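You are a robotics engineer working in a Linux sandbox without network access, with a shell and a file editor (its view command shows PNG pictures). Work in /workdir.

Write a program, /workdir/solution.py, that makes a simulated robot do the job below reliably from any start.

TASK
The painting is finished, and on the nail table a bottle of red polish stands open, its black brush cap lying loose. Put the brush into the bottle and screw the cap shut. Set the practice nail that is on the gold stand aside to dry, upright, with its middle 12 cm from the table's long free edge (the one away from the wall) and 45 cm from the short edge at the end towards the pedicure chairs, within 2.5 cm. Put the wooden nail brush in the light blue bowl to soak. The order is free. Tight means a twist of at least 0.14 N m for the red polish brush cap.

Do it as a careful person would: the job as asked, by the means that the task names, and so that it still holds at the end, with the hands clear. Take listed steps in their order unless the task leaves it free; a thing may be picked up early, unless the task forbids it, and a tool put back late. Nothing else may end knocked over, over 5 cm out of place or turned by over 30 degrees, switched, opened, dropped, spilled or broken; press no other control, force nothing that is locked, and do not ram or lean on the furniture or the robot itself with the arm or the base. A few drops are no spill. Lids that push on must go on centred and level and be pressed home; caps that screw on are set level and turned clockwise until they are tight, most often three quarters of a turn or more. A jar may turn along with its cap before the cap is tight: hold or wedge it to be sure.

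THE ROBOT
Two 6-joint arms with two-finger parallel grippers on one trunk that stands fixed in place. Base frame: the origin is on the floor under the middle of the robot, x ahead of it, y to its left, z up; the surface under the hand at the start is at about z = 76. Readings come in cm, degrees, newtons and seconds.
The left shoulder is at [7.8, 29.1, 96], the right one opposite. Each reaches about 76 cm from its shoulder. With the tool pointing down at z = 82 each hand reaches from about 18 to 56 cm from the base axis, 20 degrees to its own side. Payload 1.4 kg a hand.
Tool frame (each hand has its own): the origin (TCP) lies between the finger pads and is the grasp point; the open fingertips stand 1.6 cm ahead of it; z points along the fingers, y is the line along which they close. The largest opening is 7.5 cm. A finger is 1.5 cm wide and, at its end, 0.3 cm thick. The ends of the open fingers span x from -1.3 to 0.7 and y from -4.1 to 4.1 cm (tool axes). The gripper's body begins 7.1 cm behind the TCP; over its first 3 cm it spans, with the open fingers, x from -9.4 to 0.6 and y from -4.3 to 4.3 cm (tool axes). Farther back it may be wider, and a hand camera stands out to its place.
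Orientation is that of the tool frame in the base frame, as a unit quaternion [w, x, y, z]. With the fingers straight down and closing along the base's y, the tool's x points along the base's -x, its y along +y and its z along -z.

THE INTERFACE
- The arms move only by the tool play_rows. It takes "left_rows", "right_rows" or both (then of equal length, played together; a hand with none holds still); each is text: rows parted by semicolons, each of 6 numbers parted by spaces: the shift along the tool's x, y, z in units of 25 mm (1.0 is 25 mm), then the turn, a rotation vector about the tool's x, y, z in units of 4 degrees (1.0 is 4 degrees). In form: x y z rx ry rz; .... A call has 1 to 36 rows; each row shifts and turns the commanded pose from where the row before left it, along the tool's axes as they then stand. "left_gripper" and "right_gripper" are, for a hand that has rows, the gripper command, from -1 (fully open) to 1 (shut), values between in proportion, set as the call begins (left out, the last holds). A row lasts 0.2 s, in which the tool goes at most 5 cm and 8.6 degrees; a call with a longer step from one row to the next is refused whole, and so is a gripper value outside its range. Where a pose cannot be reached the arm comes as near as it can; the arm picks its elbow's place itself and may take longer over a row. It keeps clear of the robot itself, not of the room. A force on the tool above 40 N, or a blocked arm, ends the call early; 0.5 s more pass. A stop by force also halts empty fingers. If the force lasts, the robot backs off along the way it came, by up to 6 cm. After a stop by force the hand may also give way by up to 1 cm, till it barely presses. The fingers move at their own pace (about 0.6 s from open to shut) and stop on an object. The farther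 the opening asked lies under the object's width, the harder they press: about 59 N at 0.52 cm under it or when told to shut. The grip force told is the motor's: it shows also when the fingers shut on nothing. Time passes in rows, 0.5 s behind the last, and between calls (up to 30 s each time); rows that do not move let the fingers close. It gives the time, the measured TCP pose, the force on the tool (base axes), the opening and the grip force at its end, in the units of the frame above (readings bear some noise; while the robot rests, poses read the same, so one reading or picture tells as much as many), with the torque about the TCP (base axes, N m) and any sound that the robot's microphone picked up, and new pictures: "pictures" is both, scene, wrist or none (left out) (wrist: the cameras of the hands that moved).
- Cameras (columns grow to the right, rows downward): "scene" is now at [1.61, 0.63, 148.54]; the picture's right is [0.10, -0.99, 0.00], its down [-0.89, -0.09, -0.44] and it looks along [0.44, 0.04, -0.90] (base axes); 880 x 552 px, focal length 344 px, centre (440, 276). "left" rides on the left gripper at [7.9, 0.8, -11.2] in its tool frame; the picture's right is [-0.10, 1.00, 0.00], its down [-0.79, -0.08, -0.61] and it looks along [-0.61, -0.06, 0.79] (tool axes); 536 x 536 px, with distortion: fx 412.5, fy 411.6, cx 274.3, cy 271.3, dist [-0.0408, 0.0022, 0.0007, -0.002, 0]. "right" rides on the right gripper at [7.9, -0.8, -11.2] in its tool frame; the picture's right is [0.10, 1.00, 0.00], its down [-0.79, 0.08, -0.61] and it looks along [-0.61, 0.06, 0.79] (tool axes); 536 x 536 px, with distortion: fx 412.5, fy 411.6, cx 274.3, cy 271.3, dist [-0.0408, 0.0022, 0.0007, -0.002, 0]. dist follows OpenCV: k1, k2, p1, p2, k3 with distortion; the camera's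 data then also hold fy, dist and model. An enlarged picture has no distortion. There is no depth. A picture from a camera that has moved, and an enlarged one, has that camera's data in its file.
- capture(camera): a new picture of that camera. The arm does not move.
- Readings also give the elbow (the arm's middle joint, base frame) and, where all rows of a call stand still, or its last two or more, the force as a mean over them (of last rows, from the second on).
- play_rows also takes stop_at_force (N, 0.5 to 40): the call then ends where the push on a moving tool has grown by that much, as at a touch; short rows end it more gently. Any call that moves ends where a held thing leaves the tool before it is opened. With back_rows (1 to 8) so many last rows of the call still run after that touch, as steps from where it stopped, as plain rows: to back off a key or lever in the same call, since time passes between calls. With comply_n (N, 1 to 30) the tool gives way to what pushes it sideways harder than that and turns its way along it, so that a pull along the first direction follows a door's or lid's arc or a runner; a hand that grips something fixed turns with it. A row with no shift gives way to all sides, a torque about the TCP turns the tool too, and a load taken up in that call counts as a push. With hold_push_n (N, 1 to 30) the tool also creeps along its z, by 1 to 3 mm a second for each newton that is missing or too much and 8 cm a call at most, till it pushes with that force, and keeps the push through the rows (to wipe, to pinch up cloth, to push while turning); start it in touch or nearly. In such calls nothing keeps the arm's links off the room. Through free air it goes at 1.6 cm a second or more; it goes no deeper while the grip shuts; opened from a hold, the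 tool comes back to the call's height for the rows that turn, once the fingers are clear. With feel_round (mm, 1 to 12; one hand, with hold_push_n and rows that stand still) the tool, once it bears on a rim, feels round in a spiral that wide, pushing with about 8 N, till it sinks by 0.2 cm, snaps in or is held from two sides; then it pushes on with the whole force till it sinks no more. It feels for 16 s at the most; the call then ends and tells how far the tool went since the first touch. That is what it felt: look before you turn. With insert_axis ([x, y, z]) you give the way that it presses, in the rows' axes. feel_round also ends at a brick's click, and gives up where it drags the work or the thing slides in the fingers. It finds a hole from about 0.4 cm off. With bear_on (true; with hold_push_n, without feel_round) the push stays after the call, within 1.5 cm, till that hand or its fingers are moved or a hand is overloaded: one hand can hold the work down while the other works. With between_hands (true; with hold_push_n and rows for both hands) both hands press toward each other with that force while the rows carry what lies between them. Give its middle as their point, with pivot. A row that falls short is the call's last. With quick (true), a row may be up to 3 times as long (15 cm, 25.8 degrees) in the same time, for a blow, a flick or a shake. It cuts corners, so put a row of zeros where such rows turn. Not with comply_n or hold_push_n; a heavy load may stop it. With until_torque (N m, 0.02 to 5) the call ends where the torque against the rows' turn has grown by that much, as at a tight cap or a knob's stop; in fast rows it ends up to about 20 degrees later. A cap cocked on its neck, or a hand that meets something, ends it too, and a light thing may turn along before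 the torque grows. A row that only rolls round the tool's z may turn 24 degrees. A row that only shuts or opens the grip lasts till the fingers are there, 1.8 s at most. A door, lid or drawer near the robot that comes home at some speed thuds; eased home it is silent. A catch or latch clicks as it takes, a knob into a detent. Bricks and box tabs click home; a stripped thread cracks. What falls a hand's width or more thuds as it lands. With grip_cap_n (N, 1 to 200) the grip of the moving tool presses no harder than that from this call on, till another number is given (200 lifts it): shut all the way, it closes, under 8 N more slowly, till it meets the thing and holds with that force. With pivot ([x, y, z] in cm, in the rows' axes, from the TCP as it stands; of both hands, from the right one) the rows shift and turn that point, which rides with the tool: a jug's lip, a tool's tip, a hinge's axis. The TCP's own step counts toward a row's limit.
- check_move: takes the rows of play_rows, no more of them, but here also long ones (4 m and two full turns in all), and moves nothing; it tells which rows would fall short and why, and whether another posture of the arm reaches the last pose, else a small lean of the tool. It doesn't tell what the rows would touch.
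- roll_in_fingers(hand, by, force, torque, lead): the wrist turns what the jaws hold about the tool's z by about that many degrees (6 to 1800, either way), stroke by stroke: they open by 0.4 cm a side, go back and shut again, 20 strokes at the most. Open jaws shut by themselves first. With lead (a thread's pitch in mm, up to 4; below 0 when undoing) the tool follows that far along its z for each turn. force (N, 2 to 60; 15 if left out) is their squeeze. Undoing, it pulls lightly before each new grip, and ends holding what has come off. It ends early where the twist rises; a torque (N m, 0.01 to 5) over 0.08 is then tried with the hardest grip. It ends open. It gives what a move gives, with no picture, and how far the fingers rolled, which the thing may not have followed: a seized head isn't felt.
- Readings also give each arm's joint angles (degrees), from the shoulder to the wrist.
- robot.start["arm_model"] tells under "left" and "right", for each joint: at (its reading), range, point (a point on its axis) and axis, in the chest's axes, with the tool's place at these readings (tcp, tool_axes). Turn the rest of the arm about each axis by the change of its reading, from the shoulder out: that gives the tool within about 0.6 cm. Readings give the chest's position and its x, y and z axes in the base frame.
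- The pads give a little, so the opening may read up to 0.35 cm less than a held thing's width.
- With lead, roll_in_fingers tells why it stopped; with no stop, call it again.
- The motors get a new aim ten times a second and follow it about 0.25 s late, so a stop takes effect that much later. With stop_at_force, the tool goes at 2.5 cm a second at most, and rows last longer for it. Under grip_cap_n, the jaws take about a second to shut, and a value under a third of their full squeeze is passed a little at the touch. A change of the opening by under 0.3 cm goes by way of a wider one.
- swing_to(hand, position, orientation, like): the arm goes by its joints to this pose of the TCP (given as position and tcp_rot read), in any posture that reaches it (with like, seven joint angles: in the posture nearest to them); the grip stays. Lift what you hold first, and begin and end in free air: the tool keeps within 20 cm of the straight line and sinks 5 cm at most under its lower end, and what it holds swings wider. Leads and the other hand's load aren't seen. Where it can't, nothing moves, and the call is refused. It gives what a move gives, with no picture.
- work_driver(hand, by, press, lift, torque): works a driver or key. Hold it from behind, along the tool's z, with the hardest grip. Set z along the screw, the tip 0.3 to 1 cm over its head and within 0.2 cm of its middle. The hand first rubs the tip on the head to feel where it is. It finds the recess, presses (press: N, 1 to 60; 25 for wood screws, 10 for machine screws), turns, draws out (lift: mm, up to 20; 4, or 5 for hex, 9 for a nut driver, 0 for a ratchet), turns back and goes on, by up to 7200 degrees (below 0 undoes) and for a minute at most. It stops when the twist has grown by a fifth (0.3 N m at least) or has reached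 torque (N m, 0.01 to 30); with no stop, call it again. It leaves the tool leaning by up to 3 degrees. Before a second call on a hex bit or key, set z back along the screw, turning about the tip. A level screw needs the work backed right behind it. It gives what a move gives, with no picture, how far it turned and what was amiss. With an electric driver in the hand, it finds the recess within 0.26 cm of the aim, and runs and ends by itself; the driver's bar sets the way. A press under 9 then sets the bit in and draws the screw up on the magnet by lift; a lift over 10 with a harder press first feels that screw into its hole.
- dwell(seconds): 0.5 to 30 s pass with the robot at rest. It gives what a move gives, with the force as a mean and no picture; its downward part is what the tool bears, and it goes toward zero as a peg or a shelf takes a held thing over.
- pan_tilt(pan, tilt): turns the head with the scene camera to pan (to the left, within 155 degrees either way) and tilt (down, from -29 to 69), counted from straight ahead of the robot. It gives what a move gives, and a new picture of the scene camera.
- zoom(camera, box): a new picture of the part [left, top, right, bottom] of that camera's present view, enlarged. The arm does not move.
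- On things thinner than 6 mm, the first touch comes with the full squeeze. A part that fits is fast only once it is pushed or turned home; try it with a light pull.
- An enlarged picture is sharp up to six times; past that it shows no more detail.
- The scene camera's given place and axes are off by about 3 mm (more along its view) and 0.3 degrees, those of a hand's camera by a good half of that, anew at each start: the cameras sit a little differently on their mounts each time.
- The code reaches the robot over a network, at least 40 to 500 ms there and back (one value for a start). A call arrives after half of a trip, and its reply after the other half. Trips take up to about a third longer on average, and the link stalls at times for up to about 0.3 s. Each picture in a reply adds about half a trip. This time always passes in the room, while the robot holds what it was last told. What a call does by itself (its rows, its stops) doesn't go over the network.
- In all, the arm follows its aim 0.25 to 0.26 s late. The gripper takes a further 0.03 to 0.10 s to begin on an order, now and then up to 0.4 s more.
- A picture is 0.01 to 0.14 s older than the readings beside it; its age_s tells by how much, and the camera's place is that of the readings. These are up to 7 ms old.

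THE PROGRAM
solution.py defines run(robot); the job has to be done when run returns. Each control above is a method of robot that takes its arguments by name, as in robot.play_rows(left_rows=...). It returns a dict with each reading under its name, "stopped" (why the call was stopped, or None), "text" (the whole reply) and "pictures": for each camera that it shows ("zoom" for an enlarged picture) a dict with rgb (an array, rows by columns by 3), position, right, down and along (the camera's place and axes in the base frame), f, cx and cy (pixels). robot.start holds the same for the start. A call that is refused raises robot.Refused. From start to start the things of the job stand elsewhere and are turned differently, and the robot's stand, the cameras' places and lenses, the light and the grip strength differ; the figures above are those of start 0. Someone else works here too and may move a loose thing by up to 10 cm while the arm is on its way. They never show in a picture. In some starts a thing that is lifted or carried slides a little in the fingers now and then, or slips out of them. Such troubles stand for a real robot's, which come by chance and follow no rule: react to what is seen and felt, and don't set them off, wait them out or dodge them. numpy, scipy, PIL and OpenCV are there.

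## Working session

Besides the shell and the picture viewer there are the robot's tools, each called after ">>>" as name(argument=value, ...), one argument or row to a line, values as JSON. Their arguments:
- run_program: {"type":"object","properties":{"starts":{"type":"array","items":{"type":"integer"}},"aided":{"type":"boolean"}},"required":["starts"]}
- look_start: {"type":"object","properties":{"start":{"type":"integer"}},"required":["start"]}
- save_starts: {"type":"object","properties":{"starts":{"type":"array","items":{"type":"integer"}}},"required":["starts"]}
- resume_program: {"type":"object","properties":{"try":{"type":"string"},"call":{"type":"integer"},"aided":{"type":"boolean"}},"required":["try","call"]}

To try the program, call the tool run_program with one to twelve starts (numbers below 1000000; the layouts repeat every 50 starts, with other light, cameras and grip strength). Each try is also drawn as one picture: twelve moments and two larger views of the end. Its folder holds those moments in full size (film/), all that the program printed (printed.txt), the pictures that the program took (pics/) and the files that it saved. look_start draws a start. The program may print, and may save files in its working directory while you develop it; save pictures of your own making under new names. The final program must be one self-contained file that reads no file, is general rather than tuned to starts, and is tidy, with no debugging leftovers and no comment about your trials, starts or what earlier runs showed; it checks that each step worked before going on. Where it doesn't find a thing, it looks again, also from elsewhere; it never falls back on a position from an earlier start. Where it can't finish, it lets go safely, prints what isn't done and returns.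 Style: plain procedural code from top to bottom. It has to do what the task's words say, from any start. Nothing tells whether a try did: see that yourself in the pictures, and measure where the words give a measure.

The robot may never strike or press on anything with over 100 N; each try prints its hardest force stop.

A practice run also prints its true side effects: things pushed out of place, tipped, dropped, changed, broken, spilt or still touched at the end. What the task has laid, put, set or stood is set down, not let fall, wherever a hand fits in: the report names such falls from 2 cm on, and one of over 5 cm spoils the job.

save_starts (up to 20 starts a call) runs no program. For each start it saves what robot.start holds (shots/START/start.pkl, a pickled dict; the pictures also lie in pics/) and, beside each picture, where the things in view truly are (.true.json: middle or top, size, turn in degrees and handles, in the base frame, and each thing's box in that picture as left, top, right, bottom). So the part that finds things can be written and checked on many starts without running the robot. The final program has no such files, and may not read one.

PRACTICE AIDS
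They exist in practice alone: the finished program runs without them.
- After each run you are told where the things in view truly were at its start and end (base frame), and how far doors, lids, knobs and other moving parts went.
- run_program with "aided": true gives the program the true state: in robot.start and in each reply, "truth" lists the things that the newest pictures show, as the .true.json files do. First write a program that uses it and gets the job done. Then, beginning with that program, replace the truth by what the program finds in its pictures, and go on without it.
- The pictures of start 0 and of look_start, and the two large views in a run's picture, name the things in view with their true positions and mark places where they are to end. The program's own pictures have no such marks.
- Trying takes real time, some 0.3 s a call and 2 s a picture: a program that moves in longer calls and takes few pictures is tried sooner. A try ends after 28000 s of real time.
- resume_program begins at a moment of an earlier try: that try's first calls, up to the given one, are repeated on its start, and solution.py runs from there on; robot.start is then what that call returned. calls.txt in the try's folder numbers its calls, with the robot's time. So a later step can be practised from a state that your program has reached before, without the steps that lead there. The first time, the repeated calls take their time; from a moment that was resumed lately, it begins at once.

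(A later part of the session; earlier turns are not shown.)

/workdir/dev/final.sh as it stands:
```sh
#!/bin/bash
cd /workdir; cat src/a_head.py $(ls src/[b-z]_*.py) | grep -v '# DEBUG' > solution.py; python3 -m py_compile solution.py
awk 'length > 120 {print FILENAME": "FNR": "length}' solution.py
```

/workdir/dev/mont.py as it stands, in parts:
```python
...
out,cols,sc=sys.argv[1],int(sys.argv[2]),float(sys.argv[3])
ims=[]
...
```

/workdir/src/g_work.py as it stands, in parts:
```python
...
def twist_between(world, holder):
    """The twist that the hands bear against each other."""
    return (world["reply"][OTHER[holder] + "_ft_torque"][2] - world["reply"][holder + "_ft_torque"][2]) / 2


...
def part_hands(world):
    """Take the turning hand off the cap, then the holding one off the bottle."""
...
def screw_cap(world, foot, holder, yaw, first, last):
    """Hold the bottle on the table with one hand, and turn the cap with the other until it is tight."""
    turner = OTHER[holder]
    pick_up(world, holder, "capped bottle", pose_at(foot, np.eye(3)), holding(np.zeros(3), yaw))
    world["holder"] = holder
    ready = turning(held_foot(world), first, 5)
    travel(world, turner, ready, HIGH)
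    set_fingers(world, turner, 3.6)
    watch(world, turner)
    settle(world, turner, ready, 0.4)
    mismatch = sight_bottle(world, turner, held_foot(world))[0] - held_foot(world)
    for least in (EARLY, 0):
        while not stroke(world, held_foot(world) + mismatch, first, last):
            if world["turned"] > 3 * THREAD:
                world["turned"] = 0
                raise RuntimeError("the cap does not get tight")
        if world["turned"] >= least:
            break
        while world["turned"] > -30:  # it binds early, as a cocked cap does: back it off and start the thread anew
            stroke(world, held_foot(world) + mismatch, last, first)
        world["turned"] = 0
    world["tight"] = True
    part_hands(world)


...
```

>>> run_program(
  starts=[73,75,76,82,87,74,78,128],
)

```text
start 73: the program ran to its end; ended at 611 s after 325 calls; force stops 0; side effects: none; picture: runs/038_start73/film.png
truly, at the start (base frame, cm): red polish middle [46.3, 15.2, 78.4], turned 154.0 degrees; practice nail on the gold stand middle [61.3, -4.3, 77.3], turned -40.0 degrees; nail table top [70.5, -2.5, 76.0], turned 0.0 degrees; nail brush middle [61.6, 32.1, 77.7], turned 89.0 degrees; soak bowl middle [44.3, -26.1, 78.8], turned 82.0 degrees; red polish brush cap middle [50.3, -5.1, 77.1], turned 0.0 degrees; pink polish brush cap middle [65.0, 5.0, 80.2], turned -90.0 degrees; pink polish middle [65.0, 5.0, 78.4], turned -90.0 degrees
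truly, at the end (base frame, cm): red polish middle [45.9, 15.4, 78.4], turned 137.0 degrees; practice nail on the gold stand middle [45.2, 25.5, 77.3], turned -91.0 degrees; nail table top [70.5, -2.5, 76.0], turned 0.0 degrees; nail brush middle [44.3, -26.2, 79.4], turned -82.0 degrees; soak bowl middle [44.3, -26.1, 78.8], turned 82.0 degrees
truly, parts that move: nail lamp key slides from 0 (shut) to 2 (open) mm: -0 at the start, -0 to -0 on the way, -0 at the end; massage lotion pump slides from 0 (shut) to 13 (open) mm: -0 at the start, -0 to -0 on the way, -0 at the end
All three jobs are done.

start 75: the program ran to its end; ended at 560 s after 319 calls; force stops 0; side effects: none; picture: runs/038_start75/film.png
truly, at the start (base frame, cm): red polish middle [34.3, 1.4, 78.4], turned -25.0 degrees; practice nail on the gold stand middle [51.5, -7.3, 77.3], turned -88.0 degrees; nail table top [60.5, -7.5, 76.0], turned 0.0 degrees; nail brush middle [41.1, 13.1, 77.7], turned 96.0 degrees; soak bowl middle [42.0, -30.2, 78.8], turned 7.0 degrees; red polish brush cap middle [40.3, -10.1, 77.1], turned 0.0 degrees; pink polish brush cap middle [55.0, 0.0, 80.2], turned -90.0 degrees; practice nail on the grey stand middle [54.7, -23.5, 77.3], turned 0.0 degrees; pink polish middle [55.0, 0.0, 78.4], turned -90.0 degrees; coral polish brush cap middle [61.0, -7.0, 80.2], turned -70.0 degrees; practice nail on the black stand middle [55.9, -31.0, 77.3], turned 0.0 degrees; coral polish middle [61.0, -7.0, 78.4], turned -70.0 degrees; practice nail on the green stand middle [65.0, -20.0, 77.3], turned 0.0 degrees
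truly, at the end (base frame, cm): red polish middle [35.0, 1.1, 78.4], turned -38.0 degrees; practice nail on the gold stand middle [35.2, 20.4, 77.3], turned -61.0 degrees; nail table top [60.5, -7.5, 76.0], turned 0.0 degrees; nail brush middle [42.2, -30.2, 79.4], turned 10.0 degrees; soak bowl middle [42.0, -30.2, 78.8], turned 7.0 degrees
truly, parts that move: nail lamp key slides from 0 (shut) to 2 (open) mm: -0 at the start, -0 to -0 on the way, -0 at the end
Setback in putting the nail brush in the bowl: the brush is no longer where it was.
All three jobs are done.

start 76: the program ran to its end; ended at 491 s after 331 calls; force stops 0; side effects: none; picture: runs/038_start76/film.png
truly, at the start (base frame, cm): red polish middle [44.7, 10.0, 78.4], turned -17.0 degrees; practice nail on the gold stand middle [62.5, -0.9, 77.3], turned 23.0 degrees; nail table top [70.5, -2.5, 76.0], turned 0.0 degrees; nail brush middle [55.2, 20.6, 77.7], turned -166.0 degrees; soak bowl middle [45.6, -25.3, 78.8], turned -78.0 degrees; red polish brush cap middle [50.3, -5.1, 77.1], turned 0.0 degrees; pink polish brush cap middle [65.0, 5.0, 80.2], turned -90.0 degrees; pink polish middle [65.0, 5.0, 78.4], turned -90.0 degrees
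truly, at the end (base frame, cm): red polish middle [45.1, 9.6, 78.4], turned -17.0 degrees; practice nail on the gold stand middle [44.9, 24.7, 77.3], turned 19.0 degrees; nail table top [70.5, -2.5, 76.0], turned 0.0 degrees; nail brush middle [45.5, -25.5, 79.4], turned 98.0 degrees; soak bowl middle [45.6, -25.3, 78.8], turned -78.0 degrees
truly, parts that move: nail lamp key slides from 0 (shut) to 2 (open) mm: -0 at the start, -0 to -0 on the way, -0 at the end
All three jobs are done.

start 82: the program ran to its end; ended at 538 s after 314 calls; force stops 0; side effects: none; picture: runs/038_start82/film.png
truly, at the start (base frame, cm): red polish middle [48.6, 17.9, 78.4], turned -27.0 degrees; practice nail on the gold stand middle [57.9, -12.4, 77.3], turned 179.0 degrees; nail table top [65.5, -7.5, 76.0], turned 0.0 degrees; nail brush middle [56.8, 10.1, 77.7], turned -154.0 degrees; soak bowl middle [39.4, -19.6, 78.8], turned 108.0 degrees; red polish brush cap middle [45.3, -10.1, 77.1], turned 0.0 degrees; pink polish brush cap middle [60.0, 0.0, 80.2], turned -90.0 degrees; pink polish middle [60.0, 0.0, 78.4], turned -90.0 degrees; coral polish brush cap middle [66.0, -7.0, 80.2], turned -70.0 degrees; practice nail on the grey stand middle [59.7, -23.5, 77.3], turned 0.0 degrees
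truly, at the end (base frame, cm): red polish middle [48.6, 18.1, 78.4], turned -32.0 degrees; practice nail on the gold stand middle [40.2, 19.8, 77.3], turned -125.0 degrees; nail table top [65.5, -7.5, 76.0], turned 0.0 degrees; nail brush middle [39.3, -19.6, 79.4], turned 112.0 degrees; soak bowl middle [39.4, -19.6, 78.8], turned 107.0 degrees
truly, parts that move: nail lamp key slides from 0 (shut) to 2 (open) mm: -0 at the start, -0 to -0 on the way, -0 at the end
All three jobs are done.

start 87: the program ran to its end; ended at 505 s after 315 calls; force stops 0; side effects: none; picture: runs/038_start87/film.png
truly, at the start (base frame, cm): red polish middle [41.5, 12.3, 78.4], turned -103.0 degrees; practice nail on the gold stand middle [51.8, -2.6, 77.3], turned 80.0 degrees; nail table top [65.5, -7.5, 76.0], turned 0.0 degrees; nail brush middle [58.7, 27.0, 77.7], turned 107.0 degrees; soak bowl middle [40.4, -20.5, 78.8], turned -61.0 degrees; red polish brush cap middle [45.3, -10.1, 77.1], turned 0.0 degrees; pink polish brush cap middle [60.0, 0.0, 80.2], turned -90.0 degrees; pink polish middle [60.0, 0.0, 78.4], turned -90.0 degrees; coral polish brush cap middle [66.0, -7.0, 80.2], turned -70.0 degrees; practice nail on the grey stand middle [59.7, -23.5, 77.3], turned 0.0 degrees
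truly, at the end (base frame, cm): red polish middle [40.9, 12.1, 78.4], turned -103.0 degrees; practice nail on the gold stand middle [39.6, 20.7, 77.3], turned -1.0 degrees; nail table top [65.5, -7.5, 76.0], turned 0.0 degrees; nail brush middle [40.5, -20.7, 79.4], turned 141.0 degrees; soak bowl middle [40.4, -20.5, 78.8], turned -61.0 degrees
truly, parts that move: nail lamp key slides from 0 (shut) to 2 (open) mm: -0 at the start, -0 to -0 on the way, -0 at the end; massage lotion pump slides from 0 (shut) to 13 (open) mm: -0 at the start, -0 to -0 on the way, -0 at the end
All three jobs are done.

start 74: the program ran to its end; ended at 670 s after 398 calls; force stops 0; side effects: none; picture: runs/038_start74/film.png
truly, at the start (base frame, cm): red polish middle [58.7, 18.3, 78.4], turned -118.0 degrees; practice nail on the gold stand middle [59.9, -5.8, 77.3], turned -40.0 degrees; nail brush middle [66.7, 12.9, 77.7], turned 109.0 degrees; soak bowl middle [47.4, -23.0, 78.8], turned 46.0 degrees; red polish brush cap middle [50.3, -10.1, 77.1], turned 0.0 degrees; pink polish brush cap middle [65.0, 0.0, 80.2], turned -90.0 degrees
truly, at the end (base frame, cm): red polish middle [59.0, 18.4, 78.4], turned -144.0 degrees; practice nail on the gold stand middle [44.8, 20.8, 77.3], turned -9.0 degrees; nail table top [70.5, -7.5, 76.0], turned 0.0 degrees; nail brush middle [47.5, -23.0, 79.4], turned 77.0 degrees; soak bowl middle [47.4, -23.0, 78.8], turned 46.0 degrees
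truly, parts that move: nail lamp key slides from 0 (shut) to 2 (open) mm: -0 at the start, -0 to -0 on the way, -0 at the end
Setback in putting the nail brush in the bowl: the left arm stopped short (out of reach).
All three jobs are done.

start 78: the program ran to its end; ended at 438 s after 281 calls; force stops 0; side effects: none; picture: runs/038_start78/film.png
truly, at the start (base frame, cm): red polish middle [33.9, -6.3, 78.4], turned 85.0 degrees; practice nail on the gold stand middle [55.9, -21.6, 77.3], turned -172.0 degrees; nail table top [60.5, -12.5, 76.0], turned 0.0 degrees; nail brush middle [63.1, -3.1, 77.7], turned -10.0 degrees; soak bowl middle [40.2, -39.6, 78.8], turned -28.0 degrees; red polish brush cap middle [40.3, -15.1, 77.1], turned 0.0 degrees; pink polish brush cap middle [55.0, -5.0, 80.2], turned -90.0 degrees; pink polish middle [55.0, -5.0, 78.4], turned -90.0 degrees; practice nail on the grey stand middle [54.7, -28.5, 77.3], turned 0.0 degrees; coral polish brush cap middle [61.0, -12.0, 80.2], turned -70.0 degrees; coral polish middle [61.0, -12.0, 78.4], turned -70.0 degrees; practice nail on the black stand middle [55.9, -36.0, 77.3], turned 0.0 degrees; practice nail on the green stand middle [65.0, -25.0, 77.3], turned 0.0 degrees
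truly, at the end (base frame, cm): red polish middle [34.3, -6.3, 78.4], turned 78.0 degrees; practice nail on the gold stand middle [35.3, 14.7, 77.3], turned -174.0 degrees; nail table top [60.5, -12.5, 76.0], turned 0.0 degrees; nail brush middle [40.3, -39.4, 79.3], turned 61.0 degrees; soak bowl middle [40.2, -39.6, 78.8], turned -28.0 degrees
truly, parts that move: nail lamp key slides from 0 (shut) to 2 (open) mm: -0 at the start, -0 to -0 on the way, -0 at the end
Setback in setting the practice nail aside: the right arm stopped short (stopped in row 14 (right hand): the held thing left the tool).
All three jobs are done.

start 128: the program ran to its end; ended at 484 s after 253 calls; force stops 0; side effects: none; picture: runs/038_start128/film.png
truly, at the start (base frame, cm): red polish middle [33.9, -6.3, 78.4], turned 85.0 degrees; practice nail on the gold stand middle [55.9, -21.6, 77.3], turned -172.0 degrees; nail table top [60.5, -12.5, 76.0], turned 0.0 degrees; nail brush middle [63.1, -3.1, 77.7], turned -10.0 degrees; soak bowl middle [40.2, -39.6, 78.8], turned -28.0 degrees; red polish brush cap middle [40.3, -15.1, 77.1], turned 0.0 degrees; pink polish brush cap middle [55.0, -5.0, 80.2], turned -90.0 degrees; pink polish middle [55.0, -5.0, 78.4], turned -90.0 degrees; coral polish brush cap middle [61.0, -12.0, 80.2], turned -70.0 degrees; coral polish middle [61.0, -12.0, 78.4], turned -70.0 degrees; practice nail on the black stand middle [55.9, -36.0, 77.3], turned 0.0 degrees; practice nail on the green stand middle [65.0, -25.0, 77.3], turned 0.0 degrees
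truly, at the end (base frame, cm): red polish middle [34.4, -6.3, 78.4], turned 77.0 degrees; practice nail on the gold stand middle [35.0, 15.3, 77.3], turned 179.0 degrees; nail table top [60.5, -12.5, 76.0], turned 0.0 degrees; nail brush middle [40.1, -39.6, 79.4], turned -90.0 degrees; soak bowl middle [40.2, -39.6, 78.8], turned -28.0 degrees
truly, parts that move: nail lamp key slides from 0 (shut) to 2 (open) mm: -0 at the start, -0 to -0 on the way, -0 at the end
All three jobs are done.
```

```bash
cd /workdir; ls runs/038_start74 runs/038_start74/film; ls runs/038_start74/pics | tail -24; tail -16 runs/038_start74/calls.txt | cut -c1-160
```

```text
runs/038_start74:
calls.txt
film
film.png
pics
printed.txt
solution.py

runs/038_start74/film:
00_0s.png
01_32s.png
02_106s.png
03_152s.png
04_218s.png
05_277s.png
06_425s.png
07_478s.png
08_519s.png
09_574s.png
10_637s.png
11_670s.png
407_scene.json
407_scene.png
408_right.json
408_right.png
410_scene.json
410_scene.png
411_right.json
411_right.png
417_scene.json
417_scene.png
418_right.json
418_right.png
425_scene.json
425_scene.png
426_zoom.json
426_zoom.png
427_zoom.json
427_zoom.png
428_zoom.json
428_zoom.png
429_zoom.json
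429_zoom.png
430_zoom.json
430_zoom.png
383 643.6 s play_rows
384 649.1 s play_rows
385 649.3 s capture
386 649.8 s capture
387 650.9 s play_rows
388 652.4 s play_rows
389 654.3 s play_rows
390 656.2 s play_rows
391 664.5 s play_rows
392 666.5 s play_rows
393 666.8 s capture
394 667.2 s zoom
395 667.6 s zoom
396 668.0 s zoom
397 668.4 s zoom
398 669.5 s zoom
```

View /workdir/runs/038_start74/film.png

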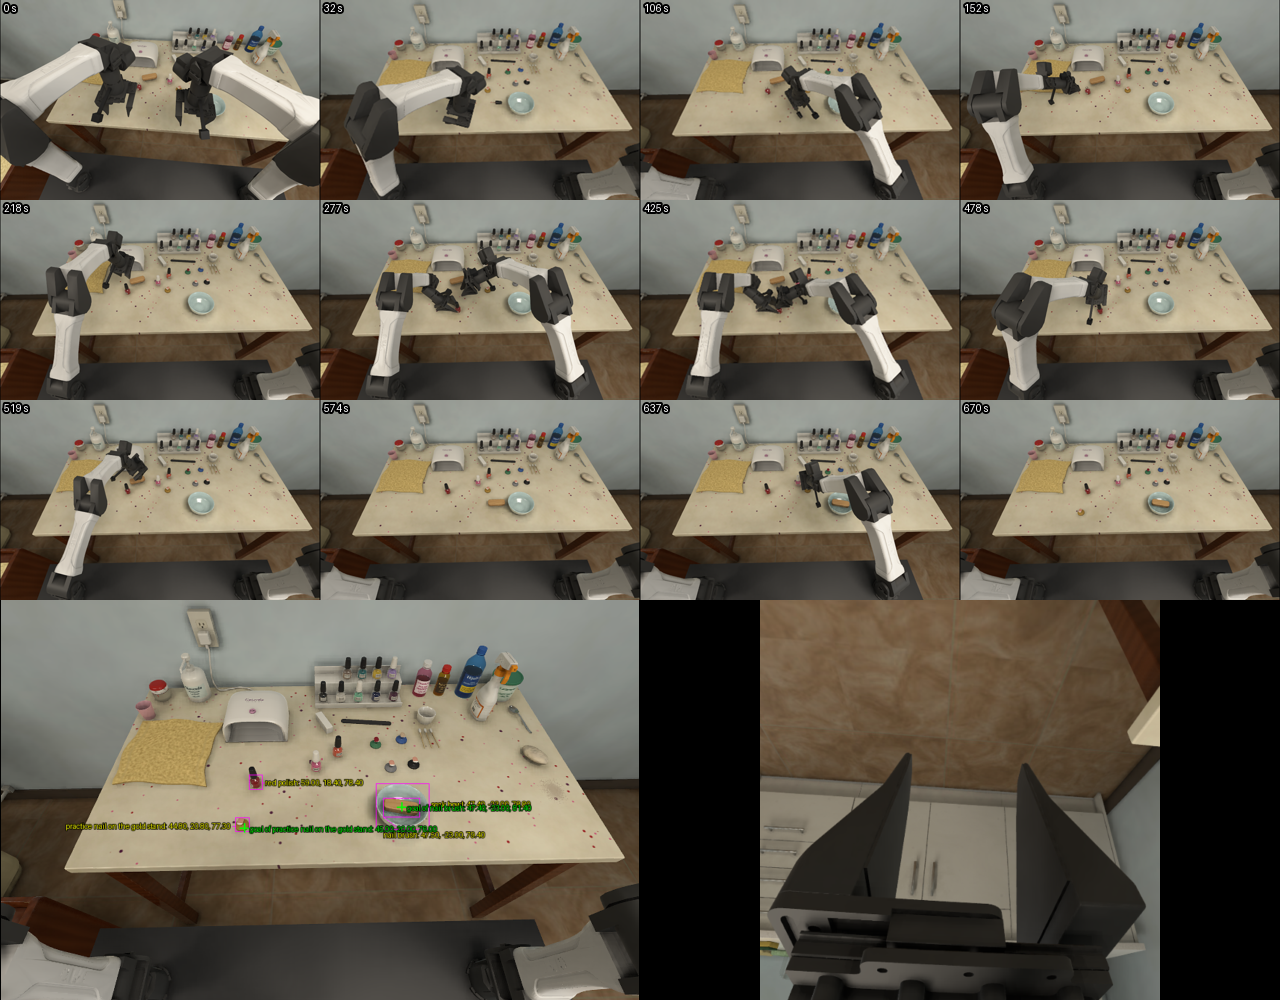

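```bash
cd /workdir; cat dev/mont.py; cat > dev/caps.py <<'EOF'
import sys, glob, json
from PIL import Image, ImageDraw
run=sys.argv[1]; ims=[]
for d in sorted(glob.glob('/workdir/runs/%s_*'%run)):
    f=sorted(glob.glob(d+'/pics/*_zoom.png'))[-1]
    im=Image.open(f).convert('RGB'); w,h=im.size
    im=im.crop((w//2-130,h//2-160,w//2+130,h//2+140)); ImageDraw.Draw(im).text((4,4),d.split('_')[-1],fill=(0,0,255)); ims.append(im)
c=5; out=Image.new('RGB',(260*c,300*((len(ims)+c-1)//c)))
for i,im in enumerate(ims): out.paste(im,(260*(i%c),300*(i//c)))
out.save('/workdir/pics/caps_%s.png'%run)
EOF
python3 dev/caps.py 038; grep -h "END\| firm" runs/036_*/log.txt | cut -c1-220 | head -12
```

```text
import sys,cv2,numpy as np
# mont.py out cols scale files...
out,cols,sc=sys.argv[1],int(sys.argv[2]),float(sys.argv[3])
ims=[]
for f in sys.argv[4:]:
    crop=None
    if ':' in f: f,c=f.split(':'); crop=[int(x) for x in c.split(',')]
    im=cv2.imread(f)
    if crop: im=im[crop[1]:crop[3],crop[0]:crop[2]]
    im=cv2.resize(im,None,fx=sc,fy=sc,interpolation=cv2.INTER_AREA if sc<1 else cv2.INTER_CUBIC)
    cv2.putText(im,f.split('/')[-1][:-4],(3,12),0,0.4,(0,255,0),1)
    ims.append(im)
h=max(i.shape[0] for i in ims); w=max(i.shape[1] for i in ims)
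rows=(len(ims)+cols-1)//cols
M=np.zeros((rows*h,cols*w,3),np.uint8)
for k,i in enumerate(ims): M[(k//cols)*h:(k//cols)*h+i.shape[0],(k%cols)*w:(k%cols)*w+i.shape[1]]=i
cv2.imwrite(out,M)
 firm 375.00 [-0.03 0.25 0.26 0.63] 71.00 70.00
END [(51.0, -4.2, 78.4, -13.0, 0), None]
 firm 375.00 [-0.01 0.28 0.37 0.57] -20.00 -21.00
END [(54.6, 4.5, 78.4, 99.0, 0), None]
 firm 375.00 [-0.06 0.25 0.28 0.54] 9.00 8.00
END [(33.4, 6.9, 78.4, -7.0, 0), None]
 firm 370.00 [0.03 0.41 0.66] -79.00 -80.00
END [(55.3, 7.4, 78.4, 85.0, 0), None]
 firm 365.00 [0.04 0.61] 148.00 148.00
END [(59.0, 18.6, 78.4, -105.0, 0), None]
 firm 370.00 [0.01 0.24 0.5] 126.00 126.00
END [(54.7, 0.2, 78.4, -94.0, 0), None]
```

View /workdir/pics/caps_038.png

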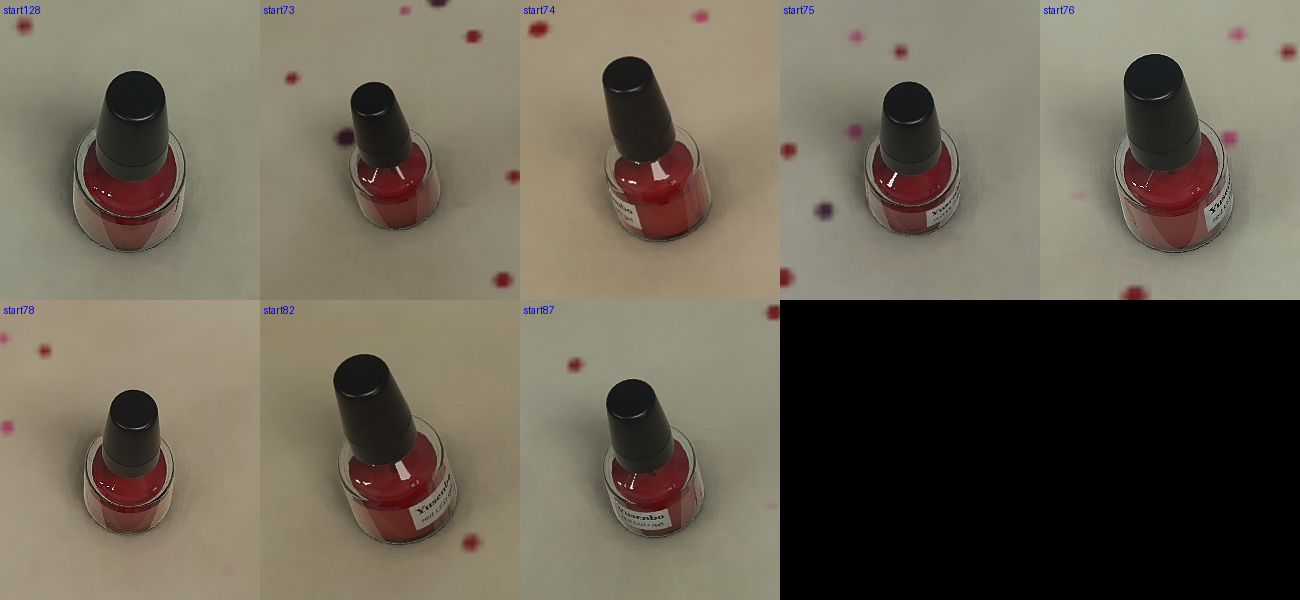

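```bash
cd /workdir; python3 - <<'EOF'
p='/workdir/src/g_work.py'; s=open(p).read()
old='''    world["tight"] = True
    part_hands(world)
'''
assert s.count(old)==1
open(p,'w').write(s.replace(old,'''    print("The cap is tight after %d degrees, at %.2f N m." % (world["turned"], twist_between(world, holder)))
'''+old))
EOF
dev/final.sh; python3 /tmp/chk.py; cp solution.py dev/final_v2.py; diff dev/final_v1.py solution.py; grep -n -i "start [0-9]\|trial\|debug\|earlier\|open(" solution.py
```

```text
unused top {'run'}
run undefined {'setback'}
blank runs []
['aim', 'bare', 'clutter', 'doubt', 'drag', 'eased', 'faults', 'holder', 'home', 'name', 'pose', 'reply', 'robot', 'sag', 'seated', 'source', 'spots', 'stick', 'table', 'things', 'tight', 'tints', 'tries', 'turned']
1546a1547
>     print("The cap is tight after %d degrees, at %.2f N m." % (world["turned"], twist_between(world, holder)))
608:        def misses(trial):
609:            pose = pose_of(trial)
```

>>> run_program(
  starts=[40,41,42,43,44,45,46,47,48,49],
)

```text
start 40: the program ran to its end; ended at 468 s after 316 calls; force stops 0; side effects: none; picture: runs/039_start40/film.png
truly, at the start (base frame, cm): red polish middle [37.8, 14.5, 78.4], turned -40.0 degrees; practice nail on the gold stand middle [56.2, -12.1, 77.3], turned 87.0 degrees; nail table top [65.5, -7.5, 76.0], turned 0.0 degrees; nail brush middle [53.8, 12.9, 77.7], turned 178.0 degrees; soak bowl middle [42.5, -30.5, 78.8], turned -145.0 degrees; red polish brush cap middle [45.3, -10.1, 77.1], turned 0.0 degrees; pink polish brush cap middle [60.0, 0.0, 80.2], turned -90.0 degrees; practice nail on the grey stand middle [59.7, -23.5, 77.3], turned 0.0 degrees; pink polish middle [60.0, 0.0, 78.4],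 turned -90.0 degrees; coral polish brush cap middle [66.0, -7.0, 80.2], turned -70.0 degrees; coral polish middle [66.0, -7.0, 78.4], turned -70.0 degrees
truly, at the end (base frame, cm): red polish middle [37.5, 14.5, 78.4], turned -41.0 degrees; practice nail on the gold stand middle [39.7, 19.8, 77.3], turned 39.0 degrees; nail table top [65.5, -7.5, 76.0], turned 0.0 degrees; nail brush middle [42.4, -30.4, 79.4], turned 179.0 degrees; soak bowl middle [42.5, -30.5, 78.8], turned -145.0 degrees
truly, parts that move: nail lamp key slides from 0 (shut) to 2 (open) mm: -0 at the start, -0 to -0 on the way, -0 at the end
The cap is tight after 370 degrees, at 0.57 N m.
All three jobs are done.

start 41: the program ran to its end; ended at 469 s after 291 calls; force stops 0; side effects: none; picture: runs/039_start41/film.png
truly, at the start (base frame, cm): red polish middle [39.8, 9.4, 78.4], turned 3.0 degrees; practice nail on the gold stand middle [63.8, -8.2, 77.3], turned -162.0 degrees; nail table top [65.5, -2.5, 76.0], turned 0.0 degrees; nail brush middle [58.6, 21.6, 77.7], turned -138.0 degrees; soak bowl middle [37.7, -19.6, 78.8], turned -68.0 degrees; red polish brush cap middle [45.3, -5.1, 77.1], turned 0.0 degrees; pink polish brush cap middle [60.0, 5.0, 80.2], turned -90.0 degrees; pink polish middle [60.0, 5.0, 78.4], turned -90.0 degrees; practice nail on the grey stand middle [59.7, -18.5, 77.3], turned 0.0 degrees; coral polish brush cap middle [66.0, -2.0, 80.2], turned -70.0 degrees
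truly, at the end (base frame, cm): red polish middle [39.9, 9.6, 78.4], turned 5.0 degrees; practice nail on the gold stand middle [40.3, 25.9, 77.3], turned -146.0 degrees; nail table top [65.5, -2.5, 76.0], turned 0.0 degrees; nail brush middle [37.6, -19.7, 79.4], turned 78.0 degrees; soak bowl middle [37.7, -19.6, 78.8], turned -68.0 degrees
truly, parts that move: nail lamp key slides from 0 (shut) to 2 (open) mm: -0 at the start, -0 to -0 on the way, -0 at the end
The cap is tight after 375 degrees, at 0.67 N m.
All three jobs are done.

start 42: the program ran to its end; ended at 555 s after 321 calls; force stops 0; side effects: none; picture: runs/039_start42/film.png
truly, at the start (base frame, cm): red polish middle [47.0, -3.3, 78.4], turned -128.0 degrees; practice nail on the gold stand middle [63.9, -3.7, 77.3], turned 41.0 degrees; nail table top [65.8, 5.6, 76.0], turned 45.0 degrees; nail brush middle [44.7, 25.9, 77.7], turned -49.0 degrees; soak bowl middle [59.7, -30.1, 78.8], turned -90.0 degrees; red polish brush cap middle [53.3, -10.5, 77.1], turned 45.0 degrees; pink polish brush cap middle [56.6, 7.1, 80.2], turned -45.0 degrees; pink polish middle [56.6, 7.1, 78.4], turned -45.0 degrees; coral polish brush cap middle [65.8, 6.3, 80.2], turned -25.0 degrees
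truly, at the end (base frame, cm): red polish middle [47.3, -2.9, 78.4], turned -138.0 degrees; practice nail on the gold stand middle [28.4, 7.2, 77.3], turned 84.0 degrees; nail table top [65.8, 5.6, 76.0], turned 45.0 degrees; nail brush middle [59.6, -29.9, 79.3], turned -168.0 degrees; soak bowl middle [59.7, -30.1, 78.8], turned -90.0 degrees
truly, parts that move: dial turns from 0 (shut) to 355 (open) degrees: 0 at the start, 0 to 0 on the way, 0 at the end; nail lamp key slides from 0 (shut) to 2 (open) mm: -0 at the start, -0 to -0 on the way, -0 at the end; massage lotion pump slides from 0 (shut) to 13 (open) mm: -0 at the start, -0 to -0 on the way, -0 at the end
The cap is tight after 375 degrees, at 0.56 N m.
All three jobs are done.

start 43: the program ran to its end; ended at 557 s after 371 calls; force stops 0; side effects: none; picture: runs/039_start43/film.png
truly, at the start (base frame, cm): red polish middle [42.5, 6.3, 78.4], turned 13.0 degrees; practice nail on the gold stand middle [65.3, -13.2, 77.3], turned 169.0 degrees; nail table top [70.5, -7.5, 76.0], turned 0.0 degrees; nail brush middle [57.0, 20.2, 77.7], turned 127.0 degrees; soak bowl middle [41.4, -26.3, 78.8], turned 71.0 degrees; red polish brush cap middle [50.3, -10.1, 77.1], turned 0.0 degrees; pink polish brush cap middle [65.0, 0.0, 80.2], turned -90.0 degrees; practice nail on the grey stand middle [64.7, -23.5, 77.3], turned 0.0 degrees; pink polish middle [65.0, 0.0, 78.4], turned -90.0 degrees
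truly, at the end (base frame, cm): red polish middle [42.5, 6.6, 78.4], turned 5.0 degrees; practice nail on the gold stand middle [45.3, 20.1, 77.3], turned -167.0 degrees; nail table top [70.5, -7.5, 76.0], turned 0.0 degrees; nail brush middle [41.4, -26.1, 79.4], turned -93.0 degrees; soak bowl middle [41.4, -26.3, 78.8], turned 71.0 degrees
truly, parts that move: nail lamp key slides from 0 (shut) to 2 (open) mm: -0 at the start, -0 to -0 on the way, -0 at the end
The cap is tight after 377 degrees, at 0.66 N m.
All three jobs are done.

start 44: the program ran to its end; ended at 994 s after 391 calls; force stops 0; side effects: none; picture: runs/039_start44/film.png
truly, at the start (base frame, cm): red polish middle [38.0, 7.2, 78.4], turned 11.0 degrees; practice nail on the gold stand middle [49.8, 4.3, 77.3], turned 91.0 degrees; nail table top [60.5, -2.5, 76.0], turned 0.0 degrees; nail brush middle [49.1, 21.9, 77.7], turned -71.0 degrees; soak bowl middle [34.0, -10.4, 78.8], turned 90.0 degrees; red polish brush cap middle [40.9, -6.0, 77.1], turned 16.0 degrees; pink polish brush cap middle [55.0, 5.0, 80.2], turned -90.0 degrees; pink polish middle [55.0, 5.0, 78.4], turned -90.0 degrees; coral polish brush cap middle [61.0, -2.0, 80.2], turned -70.0 degrees; coral polish middle [61.0, -2.0, 78.4], turned -70.0 degrees; nail lamp key middle [71.0, 25.0, 85.9], slid to -0.0 (shut 0.0, open 0.2); practice nail on the black stand middle [55.9, -26.0, 77.3], turned 0.0 degrees
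truly, at the end (base frame, cm): red polish middle [38.0, 7.2, 78.4], turned 11.0 degrees; practice nail on the gold stand middle [35.1, 24.7, 77.3], turned 130.0 degrees; nail table top [60.5, -2.5, 76.0], turned 0.0 degrees; nail brush middle [33.8, -10.5, 79.3], turned -90.0 degrees; soak bowl middle [34.0, -10.4, 78.8], turned 90.0 degrees
truly, parts that move: nail lamp key slides from 0 (shut) to 2 (open) mm: -0 at the start, -0 to -0 on the way, -0 at the end; sanitiser spray trigger turns from 0 (shut) to 20 (open) degrees: -0 at the start, -0 to -0 on the way, -0 at the end
Setback in screwing the red polish shut: neither hand can get at the cap.
Setback in screwing the red polish shut: the cap is not found.
Setback in screwing the red polish shut: the cap is not found.
Setback in screwing the red polish shut: neither hand can get at the cap.
Setback in screwing the red polish shut: the cap is not found.
Setback in screwing the red polish shut: neither hand can get at the cap.
Setback in screwing the red polish shut: the cap is not found.
Setback in screwing the red polish shut: the cap is not found.
Not done: screwing the red polish shut.

start 45: the program ran to its end; ended at 586 s after 355 calls; force stops 0; side effects: none; picture: runs/039_start45/film.png
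truly, at the start (base frame, cm): red polish middle [37.1, 1.6, 78.4], turned -31.0 degrees; practice nail on the gold stand middle [48.9, -9.9, 77.3], turned 40.0 degrees; nail table top [60.5, -12.5, 76.0], turned 0.0 degrees; nail brush middle [49.0, 3.5, 77.7], turned 59.0 degrees; soak bowl middle [39.9, -25.6, 78.8], turned 42.0 degrees; red polish brush cap middle [40.3, -15.1, 77.1], turned 0.0 degrees; pink polish brush cap middle [55.0, -5.0, 80.2], turned -90.0 degrees; pink polish middle [55.0, -5.0, 78.4], turned -90.0 degrees; coral polish brush cap middle [61.0, -12.0, 80.2], turned -70.0 degrees; practice nail on the grey stand middle [54.7, -28.5, 77.3], turned 0.0 degrees; coral polish middle [61.0, -12.0, 78.4], turned -70.0 degrees; practice nail on the black stand middle [55.9, -36.0, 77.3], turned 0.0 degrees; practice nail on the green stand middle [65.0, -25.0, 77.3], turned 0.0 degrees
truly, at the end (base frame, cm): red polish middle [36.5, 0.9, 78.4], turned -54.0 degrees; practice nail on the gold stand middle [35.0, 15.2, 77.3], turned 96.0 degrees; nail table top [60.5, -12.5, 76.0], turned 0.0 degrees; nail brush middle [40.1, -25.6, 79.4], turned 19.0 degrees; soak bowl middle [39.9, -25.6, 78.8], turned 42.0 degrees
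truly, parts that move: nail lamp key slides from 0 (shut) to 2 (open) mm: -0 at the start, -0 to -0 on the way, -0 at the end
The cap is tight after 417 degrees, at 0.59 N m.
Setback in putting the nail brush in the bowl: the right arm stopped short (stopped in row 1 (right hand): the held thing left the tool).
Setback in setting the practice nail aside: the right arm stopped short (stopped in row 9 (right hand): the held thing left the tool).
All three jobs are done.

start 46: the program ran to its end; ended at 587 s after 369 calls; force stops 0; side effects: none; picture: runs/039_start46/film.png
truly, at the start (base frame, cm): red polish middle [66.4, 1.5, 78.4], turned -103.0 degrees; practice nail on the gold stand middle [57.9, -7.9, 77.3], turned -39.0 degrees; nail table top [70.5, -12.5, 76.0], turned 0.0 degrees; nail brush middle [57.4, 13.0, 77.7], turned 85.0 degrees; soak bowl middle [42.7, -32.5, 78.8], turned 96.0 degrees; red polish brush cap middle [50.3, -15.1, 77.1], turned 0.0 degrees; pink polish brush cap middle [65.0, -5.0, 80.2], turned -90.0 degrees; pink polish middle [65.0, -5.0, 78.4], turned -90.0 degrees; practice nail on the grey stand middle [64.7, -28.5, 77.3], turned 0.0 degrees
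truly, at the end (base frame, cm): red polish middle [64.7, 2.5, 78.4], turned -97.0 degrees; practice nail on the gold stand middle [45.3, 15.4, 77.3], turned -9.0 degrees; nail table top [70.5, -12.5, 76.0], turned 0.0 degrees; nail brush middle [43.0, -32.3, 79.3], turned 45.0 degrees; soak bowl middle [42.7, -32.5, 78.8], turned 96.0 degrees
truly, parts that move: nail lamp key slides from 0 (shut) to 2 (open) mm: -0 at the start, -0 to -0 on the way, -0 at the end
Setback in screwing the red polish shut: neither hand can get at the cap.
Setback in screwing the red polish shut: neither hand can get at the cap.
Setback in putting the nail brush in the bowl: the brush is no longer where it was.
Setback in screwing the red polish shut: neither hand can get at the cap.
Setback in screwing the red polish shut: neither hand can get at the cap.
Setback in screwing the red polish shut: neither hand can get at the cap.
Setback in screwing the red polish shut: neither hand can get at the cap.
Setback in screwing the red polish shut: neither hand can get at the cap.
Setback in screwing the red polish shut: neither hand can get at the cap.
Not done: screwing the red polish shut.

start 47: the program ran to its end; ended at 527 s after 359 calls; force stops 0; side effects: none; picture: runs/039_start47/film.png
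truly, at the start (base frame, cm): red polish middle [58.9, 9.0, 78.4], turned -98.0 degrees; practice nail on the gold stand middle [60.2, -3.5, 77.3], turned 31.0 degrees; nail table top [70.5, -2.5, 76.0], turned 0.0 degrees; nail brush middle [59.0, 21.7, 77.7], turned -77.0 degrees; soak bowl middle [43.1, -16.1, 78.8], turned 137.0 degrees; red polish brush cap middle [50.3, -5.1, 77.1], turned 0.0 degrees; pink polish brush cap middle [65.0, 5.0, 80.2], turned -90.0 degrees; pink polish middle [65.0, 5.0, 78.4], turned -90.0 degrees
truly, at the end (base frame, cm): red polish middle [59.4, 8.9, 78.4], turned -82.0 degrees; practice nail on the gold stand middle [44.9, 25.0, 77.3], turned 67.0 degrees; nail table top [70.5, -2.5, 76.0], turned 0.0 degrees; nail brush middle [43.0, -16.3, 79.4], turned -21.0 degrees; soak bowl middle [43.1, -16.1, 78.8], turned 137.0 degrees
truly, parts that move: nail lamp key slides from 0 (shut) to 2 (open) mm: -0 at the start, -0 to -0 on the way, -0 at the end
The cap is tight after 382 degrees, at 0.65 N m.
Setback in setting the practice nail aside: the fingers have not got hold of the stand.
All three jobs are done.

start 48: the program ran to its end; ended at 606 s after 413 calls; force stops 0; side effects: none; picture: runs/039_start48/film.png
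truly, at the start (base frame, cm): red polish middle [49.1, 10.8, 78.4], turned 45.0 degrees; practice nail on the gold stand middle [61.4, 4.5, 77.3], turned 138.0 degrees; nail table top [60.5, -2.5, 76.0], turned 0.0 degrees; nail brush middle [60.8, 14.6, 77.7], turned 64.0 degrees; soak bowl middle [39.9, -22.4, 78.8], turned -93.0 degrees; red polish brush cap middle [40.3, -5.1, 77.1], turned 0.0 degrees; pink polish brush cap middle [55.0, 5.0, 80.2], turned -90.0 degrees; pink polish middle [55.0, 5.0, 78.4], turned -90.0 degrees; practice nail on the grey stand middle [54.7, -18.5, 77.3], turned 0.0 degrees; coral polish brush cap middle [61.0, -2.0, 80.2], turned -70.0 degrees; coral polish middle [61.0, -2.0, 78.4], turned -70.0 degrees; practice nail on the black stand middle [55.9, -26.0, 77.3], turned 0.0 degrees
truly, at the end (base frame, cm): red polish middle [48.7, 10.7, 78.4], turned 47.0 degrees; practice nail on the gold stand middle [34.9, 24.9, 77.3], turned 130.0 degrees; nail table top [60.5, -2.5, 76.0], turned 0.0 degrees; nail brush middle [40.1, -22.5, 79.4], turned 19.0 degrees; soak bowl middle [39.9, -22.5, 78.8], turned -94.0 degrees
truly, parts that move: nail lamp key slides from 0 (shut) to 2 (open) mm: -0 at the start, -0 to -0 on the way, -0 at the end
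The cap is tight after 372 degrees, at 0.61 N m.
Setback in putting the nail brush in the bowl: the brush is no longer where it was.
All three jobs are done.

start 49: the program ran to its end; ended at 530 s after 352 calls; force stops 0; side effects: none; picture: runs/039_start49/film.png
truly, at the start (base frame, cm): red polish middle [45.8, 8.9, 78.4], turned 114.0 degrees; practice nail on the gold stand middle [57.5, -15.7, 77.3], turned 4.0 degrees; nail table top [65.5, -7.5, 76.0], turned 0.0 degrees; nail brush middle [65.8, 8.5, 77.7], turned -132.0 degrees; soak bowl middle [42.0, -22.9, 78.8], turned 176.0 degrees; red polish brush cap middle [45.3, -10.1, 77.1], turned 0.0 degrees; pink polish brush cap middle [60.0, 0.0, 80.2], turned -90.0 degrees; practice nail on the grey stand middle [59.7, -23.5, 77.3], turned 0.0 degrees; pink polish middle [60.0, 0.0, 78.4], turned -90.0 degrees; coral polish brush cap middle [66.0, -7.0, 80.2], turned -70.0 degrees; coral polish middle [66.0, -7.0, 78.4], turned -70.0 degrees
truly, at the end (base frame, cm): red polish middle [45.7, 8.9, 78.4], turned 92.0 degrees; practice nail on the gold stand middle [39.9, 20.6, 77.3], turned 99.0 degrees; nail table top [65.5, -7.5, 76.0], turned 0.0 degrees; nail brush middle [42.6, -23.0, 79.5], turned 175.0 degrees; soak bowl middle [42.0, -22.9, 78.8], turned 176.0 degrees
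truly, parts that move: nail lamp key slides from 0 (shut) to 2 (open) mm: -0 at the start, -0 to -0 on the way, -0 at the end
The cap is tight after 390 degrees, at 0.66 N m.
Setback in putting the nail brush in the bowl: the right arm stopped short (stopped in row 11 (right hand): the held thing left the tool).
All three jobs are done.
```

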